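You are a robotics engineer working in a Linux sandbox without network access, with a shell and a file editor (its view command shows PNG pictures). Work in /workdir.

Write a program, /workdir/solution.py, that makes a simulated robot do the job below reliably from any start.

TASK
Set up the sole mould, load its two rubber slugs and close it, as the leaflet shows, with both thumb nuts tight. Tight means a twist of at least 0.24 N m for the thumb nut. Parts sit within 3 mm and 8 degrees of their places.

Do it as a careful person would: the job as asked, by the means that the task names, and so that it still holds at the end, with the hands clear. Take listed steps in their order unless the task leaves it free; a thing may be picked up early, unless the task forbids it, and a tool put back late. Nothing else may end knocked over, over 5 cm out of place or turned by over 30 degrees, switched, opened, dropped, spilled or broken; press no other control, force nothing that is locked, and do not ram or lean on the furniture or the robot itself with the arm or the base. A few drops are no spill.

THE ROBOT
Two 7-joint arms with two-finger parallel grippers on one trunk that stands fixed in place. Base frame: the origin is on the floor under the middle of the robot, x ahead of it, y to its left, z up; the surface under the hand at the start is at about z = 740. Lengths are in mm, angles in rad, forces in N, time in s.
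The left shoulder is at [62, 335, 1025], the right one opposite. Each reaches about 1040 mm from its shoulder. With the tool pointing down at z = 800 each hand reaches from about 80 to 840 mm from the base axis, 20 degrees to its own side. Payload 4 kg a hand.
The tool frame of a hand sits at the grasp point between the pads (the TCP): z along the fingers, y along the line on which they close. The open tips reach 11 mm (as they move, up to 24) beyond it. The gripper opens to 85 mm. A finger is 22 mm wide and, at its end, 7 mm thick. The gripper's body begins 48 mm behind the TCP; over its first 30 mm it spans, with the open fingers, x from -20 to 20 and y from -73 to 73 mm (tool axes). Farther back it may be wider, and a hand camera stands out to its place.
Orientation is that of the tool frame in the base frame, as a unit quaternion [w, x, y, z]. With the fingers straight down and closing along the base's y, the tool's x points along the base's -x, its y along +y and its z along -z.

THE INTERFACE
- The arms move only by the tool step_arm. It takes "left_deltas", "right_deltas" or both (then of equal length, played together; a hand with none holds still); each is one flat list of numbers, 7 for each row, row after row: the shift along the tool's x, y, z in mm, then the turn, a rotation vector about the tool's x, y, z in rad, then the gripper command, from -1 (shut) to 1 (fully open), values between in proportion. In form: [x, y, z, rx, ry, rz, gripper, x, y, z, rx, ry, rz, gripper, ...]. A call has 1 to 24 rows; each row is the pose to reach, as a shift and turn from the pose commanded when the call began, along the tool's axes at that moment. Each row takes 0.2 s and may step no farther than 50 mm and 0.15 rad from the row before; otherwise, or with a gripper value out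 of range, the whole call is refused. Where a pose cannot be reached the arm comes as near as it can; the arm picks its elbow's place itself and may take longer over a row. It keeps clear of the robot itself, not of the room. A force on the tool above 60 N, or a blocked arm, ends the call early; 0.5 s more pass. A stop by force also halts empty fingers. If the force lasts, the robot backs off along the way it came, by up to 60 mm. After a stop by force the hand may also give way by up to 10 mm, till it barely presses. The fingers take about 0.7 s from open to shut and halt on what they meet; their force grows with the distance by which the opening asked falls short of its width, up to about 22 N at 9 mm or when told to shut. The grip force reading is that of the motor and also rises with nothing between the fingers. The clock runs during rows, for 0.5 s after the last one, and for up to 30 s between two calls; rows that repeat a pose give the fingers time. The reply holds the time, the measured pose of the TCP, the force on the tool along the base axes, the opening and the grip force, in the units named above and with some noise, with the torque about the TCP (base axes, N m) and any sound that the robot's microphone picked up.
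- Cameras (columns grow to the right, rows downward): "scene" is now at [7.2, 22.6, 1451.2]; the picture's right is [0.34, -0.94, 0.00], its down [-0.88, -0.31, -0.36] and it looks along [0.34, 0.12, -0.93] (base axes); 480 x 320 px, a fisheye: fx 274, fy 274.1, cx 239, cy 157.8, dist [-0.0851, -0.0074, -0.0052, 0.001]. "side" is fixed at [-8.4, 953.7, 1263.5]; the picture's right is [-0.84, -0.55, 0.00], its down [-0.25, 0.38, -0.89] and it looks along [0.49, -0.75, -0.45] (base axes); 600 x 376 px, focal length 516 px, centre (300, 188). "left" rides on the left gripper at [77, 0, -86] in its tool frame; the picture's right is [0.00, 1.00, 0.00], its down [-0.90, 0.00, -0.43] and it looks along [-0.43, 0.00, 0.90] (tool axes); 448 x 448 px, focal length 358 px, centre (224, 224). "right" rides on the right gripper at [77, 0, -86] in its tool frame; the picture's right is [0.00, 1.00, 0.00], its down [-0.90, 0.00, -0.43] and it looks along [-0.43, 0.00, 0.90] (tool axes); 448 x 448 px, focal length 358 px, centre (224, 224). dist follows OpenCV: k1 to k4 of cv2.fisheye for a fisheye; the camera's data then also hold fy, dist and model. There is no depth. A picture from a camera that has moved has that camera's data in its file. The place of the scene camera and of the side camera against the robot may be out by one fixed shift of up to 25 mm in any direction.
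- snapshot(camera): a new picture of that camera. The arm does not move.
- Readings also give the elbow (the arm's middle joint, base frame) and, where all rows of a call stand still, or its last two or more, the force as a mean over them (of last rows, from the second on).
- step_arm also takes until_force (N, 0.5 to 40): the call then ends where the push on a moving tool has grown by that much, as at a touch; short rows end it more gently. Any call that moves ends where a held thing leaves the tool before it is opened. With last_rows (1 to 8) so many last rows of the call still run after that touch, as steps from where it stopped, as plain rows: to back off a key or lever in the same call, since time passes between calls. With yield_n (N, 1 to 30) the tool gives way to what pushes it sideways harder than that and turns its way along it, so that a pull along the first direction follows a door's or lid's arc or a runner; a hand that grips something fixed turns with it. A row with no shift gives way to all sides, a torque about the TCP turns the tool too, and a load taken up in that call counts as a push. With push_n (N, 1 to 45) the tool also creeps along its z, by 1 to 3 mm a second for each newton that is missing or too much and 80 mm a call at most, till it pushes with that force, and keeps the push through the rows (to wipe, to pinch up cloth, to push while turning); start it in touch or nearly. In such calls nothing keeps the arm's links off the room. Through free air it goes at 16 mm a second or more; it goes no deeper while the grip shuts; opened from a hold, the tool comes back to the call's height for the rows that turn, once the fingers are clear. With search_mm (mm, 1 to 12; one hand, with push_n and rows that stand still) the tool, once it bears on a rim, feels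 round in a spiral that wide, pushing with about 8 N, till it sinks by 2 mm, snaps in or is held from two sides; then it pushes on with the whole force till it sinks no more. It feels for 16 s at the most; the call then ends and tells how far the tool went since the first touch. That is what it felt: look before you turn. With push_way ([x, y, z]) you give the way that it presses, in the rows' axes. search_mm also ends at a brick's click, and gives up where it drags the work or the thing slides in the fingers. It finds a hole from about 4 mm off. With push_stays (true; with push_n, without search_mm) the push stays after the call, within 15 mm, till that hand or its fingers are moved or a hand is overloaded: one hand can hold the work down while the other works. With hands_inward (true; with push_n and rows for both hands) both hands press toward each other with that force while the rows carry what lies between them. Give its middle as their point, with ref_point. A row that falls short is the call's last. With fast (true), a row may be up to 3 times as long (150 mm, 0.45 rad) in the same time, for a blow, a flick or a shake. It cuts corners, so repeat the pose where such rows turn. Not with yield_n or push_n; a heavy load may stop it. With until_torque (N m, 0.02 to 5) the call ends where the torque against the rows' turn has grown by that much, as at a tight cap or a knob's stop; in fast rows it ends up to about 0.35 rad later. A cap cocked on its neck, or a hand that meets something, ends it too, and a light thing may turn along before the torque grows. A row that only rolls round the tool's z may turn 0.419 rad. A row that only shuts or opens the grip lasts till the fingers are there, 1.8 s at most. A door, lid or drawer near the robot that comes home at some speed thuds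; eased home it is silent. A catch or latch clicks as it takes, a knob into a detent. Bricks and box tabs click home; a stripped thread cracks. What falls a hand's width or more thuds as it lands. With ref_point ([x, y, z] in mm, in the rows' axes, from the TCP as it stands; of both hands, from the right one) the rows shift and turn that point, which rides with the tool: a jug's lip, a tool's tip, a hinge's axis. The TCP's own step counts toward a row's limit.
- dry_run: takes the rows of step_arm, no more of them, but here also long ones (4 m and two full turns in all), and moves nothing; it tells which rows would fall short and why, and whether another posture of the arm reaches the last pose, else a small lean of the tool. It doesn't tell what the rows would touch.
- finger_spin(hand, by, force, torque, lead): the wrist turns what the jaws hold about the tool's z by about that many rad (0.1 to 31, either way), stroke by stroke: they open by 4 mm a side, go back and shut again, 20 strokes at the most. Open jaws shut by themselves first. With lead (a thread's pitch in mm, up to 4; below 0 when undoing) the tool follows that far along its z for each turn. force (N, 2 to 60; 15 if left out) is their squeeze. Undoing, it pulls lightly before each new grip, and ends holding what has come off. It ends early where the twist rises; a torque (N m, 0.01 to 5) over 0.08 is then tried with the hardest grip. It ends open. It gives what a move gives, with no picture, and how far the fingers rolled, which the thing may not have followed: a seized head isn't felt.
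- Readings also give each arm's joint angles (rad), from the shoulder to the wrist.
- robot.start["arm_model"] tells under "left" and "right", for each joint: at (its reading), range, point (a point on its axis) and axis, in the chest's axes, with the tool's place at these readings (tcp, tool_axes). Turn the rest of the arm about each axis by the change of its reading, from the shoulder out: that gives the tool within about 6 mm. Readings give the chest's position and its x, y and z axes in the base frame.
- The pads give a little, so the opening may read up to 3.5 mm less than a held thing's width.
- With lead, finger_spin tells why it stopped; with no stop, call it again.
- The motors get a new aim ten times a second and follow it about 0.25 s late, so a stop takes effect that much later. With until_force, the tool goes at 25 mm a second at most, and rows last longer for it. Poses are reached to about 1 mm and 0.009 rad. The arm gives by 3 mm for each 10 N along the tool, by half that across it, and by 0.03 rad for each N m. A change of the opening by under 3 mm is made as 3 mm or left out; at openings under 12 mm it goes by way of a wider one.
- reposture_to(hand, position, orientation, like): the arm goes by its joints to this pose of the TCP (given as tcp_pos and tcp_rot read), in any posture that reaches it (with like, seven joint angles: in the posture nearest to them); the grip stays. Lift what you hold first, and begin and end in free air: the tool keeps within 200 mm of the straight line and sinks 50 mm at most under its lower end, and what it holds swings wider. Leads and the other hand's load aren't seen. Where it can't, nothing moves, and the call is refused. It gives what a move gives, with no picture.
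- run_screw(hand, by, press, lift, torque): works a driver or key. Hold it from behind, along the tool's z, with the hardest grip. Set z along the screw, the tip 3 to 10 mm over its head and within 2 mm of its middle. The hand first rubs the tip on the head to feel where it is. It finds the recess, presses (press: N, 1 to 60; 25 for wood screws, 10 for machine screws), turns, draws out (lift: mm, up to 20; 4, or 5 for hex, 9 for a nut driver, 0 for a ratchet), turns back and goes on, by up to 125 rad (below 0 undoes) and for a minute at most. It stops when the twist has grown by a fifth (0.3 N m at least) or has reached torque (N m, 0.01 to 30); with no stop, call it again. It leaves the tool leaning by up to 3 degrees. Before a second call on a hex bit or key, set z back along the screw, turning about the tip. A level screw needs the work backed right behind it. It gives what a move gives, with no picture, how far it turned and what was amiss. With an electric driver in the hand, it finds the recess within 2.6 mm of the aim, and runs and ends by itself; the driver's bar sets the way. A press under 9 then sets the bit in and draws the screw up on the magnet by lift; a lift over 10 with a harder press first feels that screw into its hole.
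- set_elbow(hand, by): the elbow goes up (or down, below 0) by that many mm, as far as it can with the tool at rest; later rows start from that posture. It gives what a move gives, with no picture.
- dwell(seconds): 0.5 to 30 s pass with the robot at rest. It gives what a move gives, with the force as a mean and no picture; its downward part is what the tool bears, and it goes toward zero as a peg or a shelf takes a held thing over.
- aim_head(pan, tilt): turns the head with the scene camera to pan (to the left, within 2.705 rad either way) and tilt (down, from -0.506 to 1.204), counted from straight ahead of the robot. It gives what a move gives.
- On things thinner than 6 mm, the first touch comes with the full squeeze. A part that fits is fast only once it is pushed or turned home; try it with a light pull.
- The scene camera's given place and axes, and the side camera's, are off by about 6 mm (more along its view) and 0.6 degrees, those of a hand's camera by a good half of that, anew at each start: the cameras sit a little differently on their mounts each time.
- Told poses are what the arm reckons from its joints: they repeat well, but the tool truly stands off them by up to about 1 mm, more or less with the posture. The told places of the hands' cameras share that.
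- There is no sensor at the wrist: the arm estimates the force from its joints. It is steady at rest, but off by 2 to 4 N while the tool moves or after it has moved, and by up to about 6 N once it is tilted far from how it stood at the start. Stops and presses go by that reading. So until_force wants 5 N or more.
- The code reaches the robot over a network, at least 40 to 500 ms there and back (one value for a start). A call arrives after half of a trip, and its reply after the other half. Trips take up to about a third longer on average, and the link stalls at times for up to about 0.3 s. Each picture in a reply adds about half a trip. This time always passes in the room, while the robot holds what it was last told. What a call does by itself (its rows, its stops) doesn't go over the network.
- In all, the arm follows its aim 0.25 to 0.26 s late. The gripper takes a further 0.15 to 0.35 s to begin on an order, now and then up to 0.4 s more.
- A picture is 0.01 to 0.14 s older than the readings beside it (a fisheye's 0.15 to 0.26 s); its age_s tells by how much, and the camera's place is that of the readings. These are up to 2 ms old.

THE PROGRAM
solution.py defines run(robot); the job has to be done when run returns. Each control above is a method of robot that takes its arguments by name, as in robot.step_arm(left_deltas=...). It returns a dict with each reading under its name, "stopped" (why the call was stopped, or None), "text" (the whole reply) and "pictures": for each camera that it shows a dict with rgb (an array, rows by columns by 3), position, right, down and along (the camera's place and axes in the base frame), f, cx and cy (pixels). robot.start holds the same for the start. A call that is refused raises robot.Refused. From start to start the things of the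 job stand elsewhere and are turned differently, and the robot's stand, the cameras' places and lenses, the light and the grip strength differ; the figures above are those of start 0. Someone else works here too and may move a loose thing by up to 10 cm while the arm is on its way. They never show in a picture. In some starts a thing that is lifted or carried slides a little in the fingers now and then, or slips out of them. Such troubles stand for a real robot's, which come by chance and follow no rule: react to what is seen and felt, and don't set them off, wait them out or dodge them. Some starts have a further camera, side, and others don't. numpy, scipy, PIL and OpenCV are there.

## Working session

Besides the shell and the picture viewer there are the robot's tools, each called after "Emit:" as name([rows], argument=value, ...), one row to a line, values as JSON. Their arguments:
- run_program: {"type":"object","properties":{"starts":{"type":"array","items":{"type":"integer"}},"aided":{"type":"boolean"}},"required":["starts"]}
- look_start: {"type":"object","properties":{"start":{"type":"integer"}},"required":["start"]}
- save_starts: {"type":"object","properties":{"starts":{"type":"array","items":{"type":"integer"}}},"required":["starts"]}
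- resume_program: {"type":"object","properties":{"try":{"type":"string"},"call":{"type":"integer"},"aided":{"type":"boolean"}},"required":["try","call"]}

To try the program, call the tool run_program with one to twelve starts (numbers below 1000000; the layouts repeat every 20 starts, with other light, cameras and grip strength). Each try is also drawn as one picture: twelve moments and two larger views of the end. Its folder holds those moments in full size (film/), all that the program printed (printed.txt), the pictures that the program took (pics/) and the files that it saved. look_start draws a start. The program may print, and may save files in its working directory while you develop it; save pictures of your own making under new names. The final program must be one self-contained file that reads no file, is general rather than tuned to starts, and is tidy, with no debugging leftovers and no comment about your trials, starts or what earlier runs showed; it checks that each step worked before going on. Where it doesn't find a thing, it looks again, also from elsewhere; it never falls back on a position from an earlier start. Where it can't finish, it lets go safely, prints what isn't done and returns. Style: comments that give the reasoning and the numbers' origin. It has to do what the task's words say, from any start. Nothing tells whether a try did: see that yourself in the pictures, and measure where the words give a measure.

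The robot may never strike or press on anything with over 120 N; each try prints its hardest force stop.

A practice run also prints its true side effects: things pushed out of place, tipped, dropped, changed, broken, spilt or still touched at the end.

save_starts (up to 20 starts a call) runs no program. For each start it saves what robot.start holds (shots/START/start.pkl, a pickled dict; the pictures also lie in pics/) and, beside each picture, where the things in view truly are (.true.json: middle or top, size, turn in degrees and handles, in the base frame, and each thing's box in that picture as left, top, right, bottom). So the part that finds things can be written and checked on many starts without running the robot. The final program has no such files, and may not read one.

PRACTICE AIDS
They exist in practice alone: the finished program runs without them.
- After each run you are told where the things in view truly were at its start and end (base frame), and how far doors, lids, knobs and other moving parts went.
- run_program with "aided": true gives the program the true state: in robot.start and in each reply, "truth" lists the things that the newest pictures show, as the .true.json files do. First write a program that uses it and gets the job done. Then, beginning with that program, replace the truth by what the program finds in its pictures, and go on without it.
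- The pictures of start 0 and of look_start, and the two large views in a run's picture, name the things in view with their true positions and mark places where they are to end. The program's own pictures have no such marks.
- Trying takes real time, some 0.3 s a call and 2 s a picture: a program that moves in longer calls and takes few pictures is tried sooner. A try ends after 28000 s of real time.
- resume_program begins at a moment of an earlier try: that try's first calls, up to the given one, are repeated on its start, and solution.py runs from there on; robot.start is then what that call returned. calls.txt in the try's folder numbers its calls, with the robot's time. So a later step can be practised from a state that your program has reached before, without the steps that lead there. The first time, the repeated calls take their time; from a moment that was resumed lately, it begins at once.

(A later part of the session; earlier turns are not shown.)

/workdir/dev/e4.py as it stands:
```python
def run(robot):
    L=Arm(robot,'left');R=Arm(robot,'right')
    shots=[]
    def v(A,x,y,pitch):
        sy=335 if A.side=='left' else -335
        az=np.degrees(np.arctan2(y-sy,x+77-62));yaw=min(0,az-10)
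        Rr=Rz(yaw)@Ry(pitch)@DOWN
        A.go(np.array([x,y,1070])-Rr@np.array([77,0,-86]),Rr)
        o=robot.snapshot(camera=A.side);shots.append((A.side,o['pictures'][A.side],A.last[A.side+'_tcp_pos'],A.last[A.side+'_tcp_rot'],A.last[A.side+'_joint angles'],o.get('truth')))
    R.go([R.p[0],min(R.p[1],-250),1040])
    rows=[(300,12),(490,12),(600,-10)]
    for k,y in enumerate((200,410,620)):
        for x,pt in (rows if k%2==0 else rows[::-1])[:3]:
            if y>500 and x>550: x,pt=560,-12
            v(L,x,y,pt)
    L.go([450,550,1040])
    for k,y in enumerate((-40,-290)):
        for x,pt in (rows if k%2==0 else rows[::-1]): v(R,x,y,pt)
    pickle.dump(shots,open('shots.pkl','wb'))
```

Emit:
run_program(starts=[1,2,3,4,5,6,7,8,9,10], aided=true)

```text
start 1: the program ran to its end; ended at 35 s after 32 calls; force stops 0; side effects: none; picture: runs/006_start1/film.png
truly, at the start (base frame, mm): guide pin middle [575.0, 76.0, 778.0], turned -90.0 degrees; guide pin middle [575.0, 12.0, 778.0], turned -90.0 degrees; guide pin middle [575.0, -52.0, 778.0], turned -90.0 degrees; guide pin middle [575.0, -116.0, 778.0], turned -90.0 degrees; core pin middle [302.0, 72.0, 761.0], turned -88.0 degrees; core pin middle [759.0, 0.0, 752.0], turned 171.0 degrees; core pin middle [520.0, -52.0, 761.0], turned -90.0 degrees; core pin middle [520.0, -116.0, 761.0], turned -90.0 degrees; heel tread plate middle [364.0, 62.0, 754.0], turned 12.0 degrees; size insert middle [460.0, 35.0, 754.0], turned 30.0 degrees; toe tread plate middle [448.0, -103.0, 754.0], turned -90.0 degrees; rubber slug middle [602.0, 210.0, 747.0], turned -8.0 degrees; rubber slug middle [372.0, 197.0, 747.0], turned -1.0 degrees; red cavity half middle [367.0, 604.0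, 762.0], turned 97.0 degrees; silver cavity half middle [445.0, 557.0, 762.0], turned -91.0 degrees; mould lid middle [558.0, 555.0, 778.0], turned -91.0 degrees
truly, at the end (base frame, mm): guide pin middle [575.0, 76.0, 778.0], turned -90.0 degrees; guide pin middle [575.0, 12.0, 778.0], turned -90.0 degrees; guide pin middle [575.0, -52.0, 778.0], turned -90.0 degrees; guide pin middle [575.0, -116.0, 778.0], turned -90.0 degrees; core pin middle [302.0, 72.0, 761.0], turned -88.0 degrees; heel tread plate middle [364.0, 62.0, 754.0], turned 12.0 degrees; size insert middle [460.0, 35.0, 754.0], turned 30.0 degrees; toe tread plate middle [448.0, -103.0, 754.0], turned -90.0 degrees; rubber slug middle [602.0, 210.0, 747.0], turned -8.0 degrees; rubber slug middle [372.0, 197.0, 747.0], turned -1.0 degrees; red cavity half middle [367.0, 604.0, 762.0], turned 97.0 degrees; silver cavity half middle [445.0, 557.0, 762.0], turned -91.0 degrees; mould lid middle [558.0, 555.0, 778.0], turned -91.0 degrees; clamp collar middle [276.0, -73.0, 745.0], turned 94.0 degrees; clamp collar middle [520.0, -205.0, 745.0], turned 138.0 degrees; thumb nut middle [283.0, 173.0, 748.0], turned -87.0 degrees

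start 2: the program ran to its end; ended at 37 s after 32 calls; force stops 0; side effects: none; picture: runs/006_start2/film.png
truly, at the start (base frame, mm): guide pin middle [525.0, 26.0, 778.0], turned -90.0 degrees; guide pin middle [525.0, -38.0, 778.0], turned -90.0 degrees; guide pin middle [525.0, -102.0, 778.0], turned -90.0 degrees; guide pin middle [525.0, -166.0, 778.0], turned -90.0 degrees; core pin middle [534.0, 150.0, 752.0], turned -76.0 degrees; core pin middle [227.0, 29.0, 752.0], turned 92.0 degrees; core pin middle [470.0, -102.0, 761.0], turned -90.0 degrees; core pin middle [470.0, -166.0, 761.0], turned -90.0 degrees; heel tread plate middle [397.0, 15.0, 754.0], turned -90.0 degrees; size insert middle [398.0, -67.0, 754.0], turned -90.0 degrees; toe tread plate middle [398.0, -153.0, 754.0], turned -90.0 degrees; rubber slug middle [261.0, 223.0, 747.0], turned -23.0 degrees; rubber slug middle [311.0, 180.0, 747.0], turned -85.0 degrees; red cavity half middle [274.0, 406.0, 762.0], turned -100.0 degrees; silver cavity half middle [362.0, 512.0, 762.0], turned -92.0 degrees; mould lid middle [494.0, 586.0, 777.0], turned -87.0 degrees
truly, at the end (base frame, mm): guide pin middle [525.0, 26.0, 778.0], turned -90.0 degrees; guide pin middle [525.0, -38.0, 778.0], turned -90.0 degrees; guide pin middle [525.0, -102.0, 778.0], turned -90.0 degrees; guide pin middle [525.0, -166.0, 778.0], turned -90.0 degrees; core pin middle [534.0, 150.0, 752.0], turned -76.0 degrees; core pin middle [227.0, 29.0, 752.0], turned 92.0 degrees; core pin middle [470.0, -102.0, 761.0], turned -90.0 degrees; heel tread plate middle [397.0, 15.0, 754.0], turned -90.0 degrees; size insert middle [398.0, -67.0, 754.0], turned -90.0 degrees; toe tread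 plate middle [398.0, -153.0, 754.0], turned -90.0 degrees; rubber slug middle [261.0, 223.0, 747.0], turned -23.0 degrees; rubber slug middle [311.0, 180.0, 747.0], turned -85.0 degrees; red cavity half middle [274.0, 406.0, 762.0], turned -100.0 degrees; silver cavity half middle [362.0, 512.0, 762.0], turned -92.0 degrees; mould lid middle [494.0, 586.0, 777.0], turned -87.0 degrees; clamp collar middle [498.0, -242.0, 745.0], turned 90.0 degrees

start 3: the program ran to its end; ended at 39 s after 32 calls; force stops 0; side effects: none; picture: runs/006_start3/film.png
truly, at the start (base frame, mm): guide pin middle [575.0, -124.0, 778.0], turned -90.0 degrees; guide pin middle [575.0, -188.0, 778.0], turned -90.0 degrees; guide pin middle [575.0, -252.0, 778.0], turned -90.0 degrees; guide pin middle [575.0, -316.0, 778.0], turned -90.0 degrees; core pin middle [588.0, 36.0, 752.0], turned -86.0 degrees; core pin middle [520.0, -379.0, 752.0], turned -150.0 degrees; core pin middle [499.0, -291.0, 761.0], turned -47.0 degrees; core pin middle [520.0, -316.0, 761.0], turned -90.0 degrees; heel tread plate middle [447.0, -135.0, 754.0], turned -90.0 degrees; size insert middle [448.0, -217.0, 754.0], turned -90.0 degrees; toe tread plate middle [448.0, -303.0, 754.0], turned -90.0 degrees; rubber slug middle [588.0, -23.0, 747.0], turned -168.0 degrees; rubber slug middle [328.0, -271.0, 756.0], turned -23.0 degrees; red cavity half middle [324.0, 357.0, 762.0], turned -91.0 degrees; silver cavity half middle [409.0, 355.0, 762.0], turned -91.0 degrees; mould lid middle [556.0, 430.0, 777.0], turned -116.0 degrees
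truly, at the end (base frame, mm): guide pin middle [575.0, -124.0, 778.0], turned -90.0 degrees; guide pin middle [575.0, -188.0, 778.0], turned -90.0 degrees; guide pin middle [575.0, -252.0, 778.0], turned -90.0 degrees; guide pin middle [575.0, -316.0, 778.0], turned -90.0 degrees; core pin middle [588.0, 36.0, 752.0], turned -86.0 degrees; core pin middle [520.0, -379.0, 752.0], turned -150.0 degrees; core pin middle [499.0, -291.0, 761.0], turned -47.0 degrees; core pin middle [520.0, -316.0, 761.0], turned -90.0 degrees; heel tread plate middle [447.0, -135.0, 754.0], turned -90.0 degrees; size insert middle [448.0, -217.0, 754.0], turned -90.0 degrees; toe tread plate middle [448.0, -303.0, 754.0], turned -90.0 degrees; rubber slug middle [588.0, -23.0, 747.0], turned -168.0 degrees; rubber slug middle [328.0, -271.0, 756.0], turned -23.0 degrees; red cavity half middle [324.0, 357.0, 762.0], turned -91.0 degrees; silver cavity half middle [409.0, 355.0, 762.0], turned -91.0 degrees; mould lid middle [556.0, 430.0, 777.0], turned -116.0 degrees
OFF [547. 620. 970.] ['row 5 (row 5: joint 6, 7 at its end (1 is at the shoulder); short by 16.0 mm and 0.0 rad)']
OFF [ 653.  620. 1002.] ['row 3 (row 3: joint 7 at its end (1 is at the shoulder); short by 33.0 mm and 0.105 rad)']

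start 4: the program ran to its end; ended at 32 s after 32 calls; force stops 0; side effects: none; picture: runs/006_start4/film.png
truly, at the start (base frame, mm): guide pin middle [575.0, -74.0, 778.0], turned -90.0 degrees; guide pin middle [575.0, -138.0, 778.0], turned -90.0 degrees; guide pin middle [575.0, -202.0, 778.0], turned -90.0 degrees; guide pin middle [575.0, -266.0, 778.0], turned -90.0 degrees; core pin middle [761.0, -279.0, 752.0], turned -151.0 degrees; core pin middle [376.0, -287.0, 761.0], turned -96.0 degrees; core pin middle [540.0, -202.0, 761.0], turned -94.0 degrees; core pin middle [520.0, -266.0, 761.0], turned -90.0 degrees; heel tread plate middle [346.0, 168.0, 745.0], turned -76.0 degrees; size insert middle [435.0, -108.0, 754.0], turned 47.0 degrees; toe tread plate middle [448.0, -253.0, 754.0], turned -90.0 degrees; rubber slug middle [291.0, 52.0, 747.0], turned 130.0 degrees; rubber slug middle [360.0, -217.0, 756.0], turned -150.0 degrees; red cavity half middle [353.0, 484.0, 762.0], turned -91.0 degrees; silver cavity half middle [430.0, 396.0, 762.0], turned -89.0 degrees; mould lid middle [543.0, 399.0, 778.0], turned -89.0 degrees
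truly, at the end (base frame, mm): guide pin middle [575.0, -74.0, 778.0], turned -90.0 degrees; guide pin middle [575.0, -138.0, 778.0], turned -90.0 degrees; guide pin middle [575.0, -202.0, 778.0], turned -90.0 degrees; guide pin middle [575.0, -266.0, 778.0], turned -90.0 degrees; core pin middle [761.0, -279.0, 752.0], turned -151.0 degrees; core pin middle [376.0, -287.0, 761.0], turned -96.0 degrees; core pin middle [540.0, -202.0, 761.0], turned -94.0 degrees; core pin middle [520.0, -266.0, 761.0], turned -90.0 degrees; heel tread plate middle [346.0, 168.0, 745.0], turned -76.0 degrees; size insert middle [435.0, -108.0, 754.0], turned 47.0 degrees; toe tread plate middle [448.0, -253.0, 754.0], turned -90.0 degrees; rubber slug middle [291.0, 52.0, 747.0], turned 130.0 degrees; rubber slug middle [360.0, -217.0, 756.0], turned -150.0 degrees; red cavity half middle [353.0, 484.0, 762.0], turned -91.0 degrees; silver cavity half middle [430.0, 396.0, 762.0], turned -89.0 degrees; mould lid middle [543.0, 399.0, 778.0], turned -89.0 degrees
OFF [547. 620. 970.] ['row 5 (row 5: joint 6, 7 at its end (1 is at the shoulder); short by 16.0 mm and 0.0 rad)']
OFF [ 653.  620. 1002.] ['row 3 (row 3: joint 7 at its end (1 is at the shoulder); short by 33.0 mm and 0.105 rad)']

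start 5: the program ran to its end; ended at 29 s after 32 calls; force stops 0; side effects: none; picture: runs/006_start5/film.png
truly, at the start (base frame, mm): guide pin middle [525.0, -124.0, 778.0], turned -90.0 degrees; guide pin middle [525.0, -188.0, 778.0], turned -90.0 degrees; guide pin middle [525.0, -252.0, 778.0], turned -90.0 degrees; guide pin middle [525.0, -316.0, 778.0], turned -90.0 degrees; core pin middle [540.0, -26.0, 752.0], turned -114.0 degrees; core pin middle [275.0, -182.0, 761.0], turned 170.0 degrees; core pin middle [490.0, -303.0, 761.0], turned 34.0 degrees; core pin middle [451.0, -321.0, 761.0], turned 167.0 degrees; heel tread plate middle [297.0, 158.0, 745.0], turned 47.0 degrees; size insert middle [398.0, -217.0, 754.0], turned -90.0 degrees; toe tread plate middle [371.0, -296.0, 754.0], turned -33.0 degrees; rubber slug middle [257.0, -265.0, 756.0], turned 53.0 degrees; rubber slug middle [534.0, 70.0, 747.0], turned -1.0 degrees; red cavity half middle [273.0, 317.0, 762.0], turned 80.0 degrees; silver cavity half middle [375.0, 360.0, 762.0], turned -90.0 degrees; mould lid middle [488.0, 360.0, 778.0], turned -90.0 degrees
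truly, at the end (base frame, mm): guide pin middle [525.0, -124.0, 778.0], turned -90.0 degrees; guide pin middle [525.0, -188.0, 778.0], turned -90.0 degrees; guide pin middle [525.0, -252.0, 778.0], turned -90.0 degrees; guide pin middle [525.0, -316.0, 778.0], turned -90.0 degrees; core pin middle [540.0, -26.0, 752.0], turned -114.0 degrees; core pin middle [275.0, -182.0, 761.0], turned 170.0 degrees; core pin middle [490.0, -303.0, 761.0], turned 34.0 degrees; core pin middle [451.0, -321.0, 761.0], turned 167.0 degrees; heel tread plate middle [297.0, 158.0, 745.0], turned 47.0 degrees; size insert middle [398.0, -217.0, 754.0], turned -90.0 degrees; toe tread plate middle [371.0, -296.0, 754.0], turned -33.0 degrees; rubber slug middle [257.0, -265.0, 756.0], turned 53.0 degrees; rubber slug middle [534.0, 70.0, 747.0], turned -1.0 degrees; red cavity half middle [273.0, 317.0, 762.0], turned 80.0 degrees; silver cavity half middle [375.0, 360.0, 762.0], turned -90.0 degrees; mould lid middle [488.0, 360.0, 778.0], turned -90.0 degrees
OFF [547. 620. 970.] ['row 5 (row 5: joint 6, 7 at its end (1 is at the shoulder); short by 16.0 mm and 0.0 rad)']
OFF [ 653.  620. 1002.] ['row 3 (row 3: joint 7 at its end (1 is at the shoulder); short by 12.0 mm and 0.035 rad)']

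start 6: the program ran to its end; ended at 47 s after 32 calls; force stops 0; side effects: none; picture: runs/006_start6/film.png
truly, at the start (base frame, mm): guide pin middle [575.0, 76.0, 778.0], turned -90.0 degrees; guide pin middle [575.0, 12.0, 778.0], turned -90.0 degrees; guide pin middle [575.0, -52.0, 778.0], turned -90.0 degrees; guide pin middle [575.0, -116.0, 778.0], turned -90.0 degrees; core pin middle [362.0, -18.0, 761.0], turned -16.0 degrees; core pin middle [697.0, -207.0, 752.0], turned -120.0 degrees; core pin middle [520.0, -52.0, 761.0], turned -90.0 degrees; core pin middle [520.0, -116.0, 761.0], turned -90.0 degrees; heel tread plate middle [725.0, -95.0, 745.0], turned -95.0 degrees; size insert middle [468.0, -20.0, 754.0], turned -66.0 degrees; toe tread plate middle [448.0, -103.0, 754.0], turned -90.0 degrees; rubber slug middle [351.0, 297.0, 747.0], turned -46.0 degrees; rubber slug middle [478.0, -208.0, 747.0], turned -43.0 degrees; red cavity half middle [356.0, 539.0, 762.0], turned -87.0 degrees; silver cavity half middle [439.0, 559.0, 762.0], turned -86.0 degrees; mould lid middle [590.0, 611.0, 776.0], turned 90.0 degrees
truly, at the end (base frame, mm): guide pin middle [575.0, 76.0, 778.0], turned -90.0 degrees; guide pin middle [575.0, 12.0, 778.0], turned -90.0 degrees; guide pin middle [575.0, -52.0, 778.0], turned -90.0 degrees; guide pin middle [575.0, -116.0, 778.0], turned -90.0 degrees; core pin middle [362.0, -18.0, 761.0], turned -16.0 degrees; core pin middle [697.0, -207.0, 752.0], turned -120.0 degrees; heel tread plate middle [725.0, -95.0, 745.0], turned -95.0 degrees; size insert middle [468.0, -20.0, 754.0], turned -66.0 degrees; toe tread plate middle [448.0, -103.0, 754.0], turned -90.0 degrees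; rubber slug middle [351.0, 297.0, 747.0], turned -46.0 degrees; rubber slug middle [478.0, -208.0, 747.0], turned -43.0 degrees; red cavity half middle [356.0, 539.0, 762.0], turned -87.0 degrees; silver cavity half middle [439.0, 559.0, 762.0], turned -86.0 degrees; mould lid middle [590.0, 611.0, 776.0], turned 90.0 degrees; clamp collar middle [603.0, 154.0, 745.0], turned -154.0 degrees; clamp collar middle [293.0, 245.0, 745.0], turned 167.0 degrees
OFF [547. 620. 970.] ['row 5 (row 5: joint 6, 7 at its end (1 is at the shoulder); short by 15.0 mm and 0.0 rad)']
OFF [ 653.  620. 1002.] ['row 3 (row 3: joint 6, 7 at its end (1 is at the shoulder); short by 43.0 mm and 0.14 rad)']

start 7: the program ran to its end; ended at 31 s after 32 calls; force stops 0; side effects: none; picture: runs/006_start7/film.png
truly, at the start (base frame, mm): guide pin middle [625.0, -24.0, 778.0], turned -90.0 degrees; guide pin middle [625.0, -88.0, 778.0], turned -90.0 degrees; guide pin middle [625.0, -152.0, 778.0], turned -90.0 degrees; guide pin middle [625.0, -216.0, 778.0], turned -90.0 degrees; core pin middle [651.0, 167.0, 752.0], turned -38.0 degrees; core pin middle [438.0, 123.0, 752.0], turned 150.0 degrees; core pin middle [570.0, -152.0, 761.0], turned -90.0 degrees; core pin middle [570.0, -216.0, 761.0], turned -90.0 degrees; heel tread plate middle [415.0, -81.0, 754.0], turned 111.0 degrees; size insert middle [521.0, -128.0, 754.0], turned -117.0 degrees; toe tread plate middle [498.0, -203.0, 754.0], turned -90.0 degrees; rubber slug middle [424.0, -244.0, 756.0], turned -127.0 degrees; rubber slug middle [764.0, -210.0, 747.0], turned -37.0 degrees; red cavity half middle [345.0, 533.0, 761.0], turned -87.0 degrees; silver cavity half middle [467.0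, 489.0, 762.0], turned 84.0 degrees; mould lid middle [648.0, 503.0, 775.0], turned -2.0 degrees
truly, at the end (base frame, mm): guide pin middle [625.0, -24.0, 778.0], turned -90.0 degrees; guide pin middle [625.0, -88.0, 778.0], turned -90.0 degrees; guide pin middle [625.0, -152.0, 778.0], turned -90.0 degrees; guide pin middle [625.0, -216.0, 778.0], turned -90.0 degrees; core pin middle [651.0, 167.0, 752.0], turned -38.0 degrees; core pin middle [438.0, 123.0, 752.0], turned 150.0 degrees; core pin middle [570.0, -152.0, 761.0], turned -90.0 degrees; core pin middle [570.0, -216.0, 761.0], turned -90.0 degrees; heel tread plate middle [415.0, -81.0, 754.0], turned 111.0 degrees; size insert middle [521.0, -128.0, 754.0], turned -117.0 degrees; toe tread plate middle [498.0, -203.0, 754.0], turned -90.0 degrees; rubber slug middle [424.0, -244.0, 756.0], turned -127.0 degrees; rubber slug middle [764.0, -210.0, 747.0], turned -37.0 degrees; red cavity half middle [345.0, 533.0, 761.0], turned -87.0 degrees; silver cavity half middle [467.0, 489.0, 762.0], turned 84.0 degrees; mould lid middle [648.0, 503.0, 775.0], turned -2.0 degrees
OFF [547. 620. 970.] ['row 5 (row 5: joint 6, 7 at its end (1 is at the shoulder); short by 16.0 mm and 0.0 rad)']
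OFF [ 653.  620. 1002.] ['row 3 (row 3: joint 7 at its end (1 is at the shoulder); short by 23.0 mm and 0.07 rad)']

start 8: the program ran to its end; ended at 33 s after 32 calls; force stops 0; side effects: none; picture: runs/006_start8/film.png
truly, at the start (base frame, mm): guide pin middle [525.0, -74.0, 778.0], turned -90.0 degrees; guide pin middle [525.0, -138.0, 778.0], turned -90.0 degrees; guide pin middle [525.0, -202.0, 778.0], turned -90.0 degrees; guide pin middle [525.0, -266.0, 778.0], turned -90.0 degrees; core pin middle [297.0, 172.0, 752.0], turned 33.0 degrees; core pin middle [579.0, -296.0, 752.0], turned 29.0 degrees; core pin middle [470.0, -202.0, 761.0], turned -90.0 degrees; core pin middle [470.0, -266.0, 761.0], turned -90.0 degrees; heel tread plate middle [299.0, 65.0, 745.0], turned -152.0 degrees; size insert middle [372.0, -198.0, 754.0], turned -107.0 degrees; toe tread plate middle [411.0, -288.0, 754.0], turned -72.0 degrees; rubber slug middle [317.0, 220.0, 747.0], turned 65.0 degrees; rubber slug middle [239.0, -8.0, 747.0], turned -60.0 degrees; red cavity half middle [278.0, 400.0, 762.0], turned -92.0 degrees; silver cavity half middle [363.0, 397.0, 762.0], turned -92.0 degrees; mould lid middle [476.0, 394.0, 778.0], turned -92.0 degrees
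truly, at the end (base frame, mm): guide pin middle [525.0, -74.0, 778.0], turned -90.0 degrees; guide pin middle [525.0, -138.0, 778.0], turned -90.0 degrees; guide pin middle [525.0, -202.0, 778.0], turned -90.0 degrees; guide pin middle [525.0, -266.0, 778.0], turned -90.0 degrees; core pin middle [297.0, 172.0, 752.0], turned 33.0 degrees; core pin middle [579.0, -296.0, 752.0], turned 29.0 degrees; core pin middle [470.0, -202.0, 761.0], turned -90.0 degrees; core pin middle [470.0, -266.0, 761.0], turned -90.0 degrees; heel tread plate middle [299.0, 65.0, 745.0], turned -152.0 degrees; size insert middle [372.0, -198.0, 754.0], turned -107.0 degrees; toe tread plate middle [411.0, -288.0, 754.0], turned -72.0 degrees; rubber slug middle [317.0, 220.0, 747.0], turned 65.0 degrees; rubber slug middle [239.0, -8.0, 747.0], turned -60.0 degrees; red cavity half middle [278.0, 400.0, 762.0], turned -92.0 degrees; silver cavity half middle [363.0, 397.0, 762.0], turned -92.0 degrees; mould lid middle [476.0, 394.0, 778.0], turned -92.0 degrees
OFF [547. 620. 970.] ['row 5 (row 5: joint 6, 7 at its end (1 is at the shoulder); short by 17.0 mm and 0.0 rad)']
OFF [ 653.  620. 1002.] ['row 3 (row 3: joint 7 at its end (1 is at the shoulder); short by 33.0 mm and 0.105 rad)']

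start 9: the program ran to its end; ended at 31 s after 32 calls; force stops 0; side effects: none; picture: runs/006_start9/film.png
truly, at the start (base frame, mm): guide pin middle [575.0, 26.0, 778.0], turned -90.0 degrees; guide pin middle [575.0, -38.0, 778.0], turned -90.0 degrees; guide pin middle [575.0, -102.0, 778.0], turned -90.0 degrees; guide pin middle [575.0, -166.0, 778.0], turned -90.0 degrees; core pin middle [599.0, 188.0, 752.0], turned -9.0 degrees; core pin middle [569.0, 78.0, 745.0], turned 0.0 degrees; core pin middle [520.0, -102.0, 761.0], turned -90.0 degrees; core pin middle [520.0, -166.0, 761.0], turned -90.0 degrees; heel tread plate middle [312.0, 64.0, 754.0], turned -114.0 degrees; size insert middle [461.0, -89.0, 754.0], turned -76.0 degrees; toe tread plate middle [448.0, -153.0, 754.0], turned -90.0 degrees; rubber slug middle [625.0, 128.0, 747.0], turned 83.0 degrees; rubber slug middle [354.0, 157.0, 747.0], turned 171.0 degrees; red cavity half middle [324.0, 413.0, 762.0], turned 81.0 degrees; silver cavity half middle [425.0, 510.0, 762.0], turned -90.0 degrees; mould lid middle [536.0, 591.0, 777.0], turned -80.0 degrees
truly, at the end (base frame, mm): guide pin middle [575.0, 26.0, 778.0], turned -90.0 degrees; guide pin middle [575.0, -38.0, 778.0], turned -90.0 degrees; guide pin middle [575.0, -102.0, 778.0], turned -90.0 degrees; guide pin middle [575.0, -166.0, 778.0], turned -90.0 degrees; core pin middle [599.0, 188.0, 752.0], turned -9.0 degrees; core pin middle [520.0, -102.0, 761.0], turned -90.0 degrees; core pin middle [520.0, -166.0, 761.0], turned -90.0 degrees; heel tread plate middle [312.0, 64.0, 754.0], turned -114.0 degrees; size insert middle [461.0, -89.0, 754.0], turned -76.0 degrees; toe tread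 plate middle [448.0, -153.0, 754.0], turned -90.0 degrees; rubber slug middle [625.0, 128.0, 747.0], turned 83.0 degrees; rubber slug middle [354.0, 157.0, 747.0], turned 171.0 degrees; red cavity half middle [324.0, 413.0, 762.0], turned 81.0 degrees; silver cavity half middle [425.0, 510.0, 762.0], turned -90.0 degrees; mould lid middle [536.0, 591.0, 777.0], turned -80.0 degrees; clamp collar middle [380.0, -211.0, 751.0], turned -4.0 degrees
OFF [547. 620. 970.] ['row 5 (row 5: joint 6, 7 at its end (1 is at the shoulder); short by 16.0 mm and 0.0 rad)']
OFF [ 653.  620. 1002.] ['row 3 (row 3: joint 7 at its end (1 is at the shoulder); short by 33.0 mm and 0.105 rad)']

start 10: the program ran to its end; ended at 30 s after 32 calls; force stops 0; side effects: none; picture: runs/006_start10/film.png
truly, at the start (base frame, mm): guide pin middle [575.0, 26.0, 778.0], turned -90.0 degrees; guide pin middle [575.0, -38.0, 778.0], turned -90.0 degrees; guide pin middle [575.0, -102.0, 778.0], turned -90.0 degrees; guide pin middle [575.0, -166.0, 778.0], turned -90.0 degrees; core pin middle [608.0, 251.0, 752.0], turned 142.0 degrees; core pin middle [349.0, 90.0, 752.0], turned -106.0 degrees; core pin middle [520.0, -102.0, 761.0], turned -90.0 degrees; core pin middle [520.0, -166.0, 761.0], turned -90.0 degrees; heel tread plate middle [453.0, 45.0, 754.0], turned 138.0 degrees; size insert middle [476.0, -54.0, 754.0], turned -89.0 degrees; toe tread plate middle [448.0, -153.0, 754.0], turned -90.0 degrees; rubber slug middle [330.0, 179.0, 747.0], turned -95.0 degrees; rubber slug middle [371.0, 49.0, 756.0], turned 107.0 degrees; red cavity half middle [342.0, 421.0, 762.0], turned -77.0 degrees; silver cavity half middle [435.0, 502.0, 762.0], turned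 88.0 degrees; mould lid middle [538.0, 510.0, 778.0], turned -90.0 degrees
truly, at the end (base frame, mm): guide pin middle [575.0, 26.0, 778.0], turned -90.0 degrees; guide pin middle [575.0, -38.0, 778.0], turned -90.0 degrees; guide pin middle [575.0, -102.0, 778.0], turned -90.0 degrees; guide pin middle [575.0, -166.0, 778.0], turned -90.0 degrees; core pin middle [608.0, 251.0, 752.0], turned 142.0 degrees; core pin middle [349.0, 90.0, 752.0], turned -106.0 degrees; core pin middle [520.0, -102.0, 761.0], turned -90.0 degrees; core pin middle [520.0, -166.0, 761.0], turned -90.0 degrees; heel tread plate middle [453.0, 45.0, 754.0], turned 138.0 degrees; size insert middle [476.0, -54.0, 754.0], turned -89.0 degrees; toe tread plate middle [448.0, -153.0, 754.0], turned -90.0 degrees; rubber slug middle [330.0, 179.0, 747.0], turned -95.0 degrees; rubber slug middle [371.0, 49.0, 756.0], turned 107.0 degrees; red cavity half middle [342.0, 421.0, 762.0], turned -77.0 degrees; silver cavity half middle [435.0, 502.0, 762.0], turned 88.0 degrees; mould lid middle [538.0, 510.0, 778.0], turned -90.0 degrees
OFF [547. 620. 970.] ['row 5 (row 5: joint 6, 7 at its end (1 is at the shoulder); short by 16.0 mm and 0.0 rad)']
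OFF [ 653.  620. 1002.] ['row 3 (row 3: joint 7 at its end (1 is at the shoulder); short by 23.0 mm and 0.07 rad)']
```

```bash
cd /workdir
sed -i 's/yaw=min(0,az-10)/yaw=min(0,az-45) if A.side=="left" and y>300 else min(0,az-10)/' dev/e4.py; cat dev/base0.py dev/e4.py > solution.py
```

```text
(no output)
```

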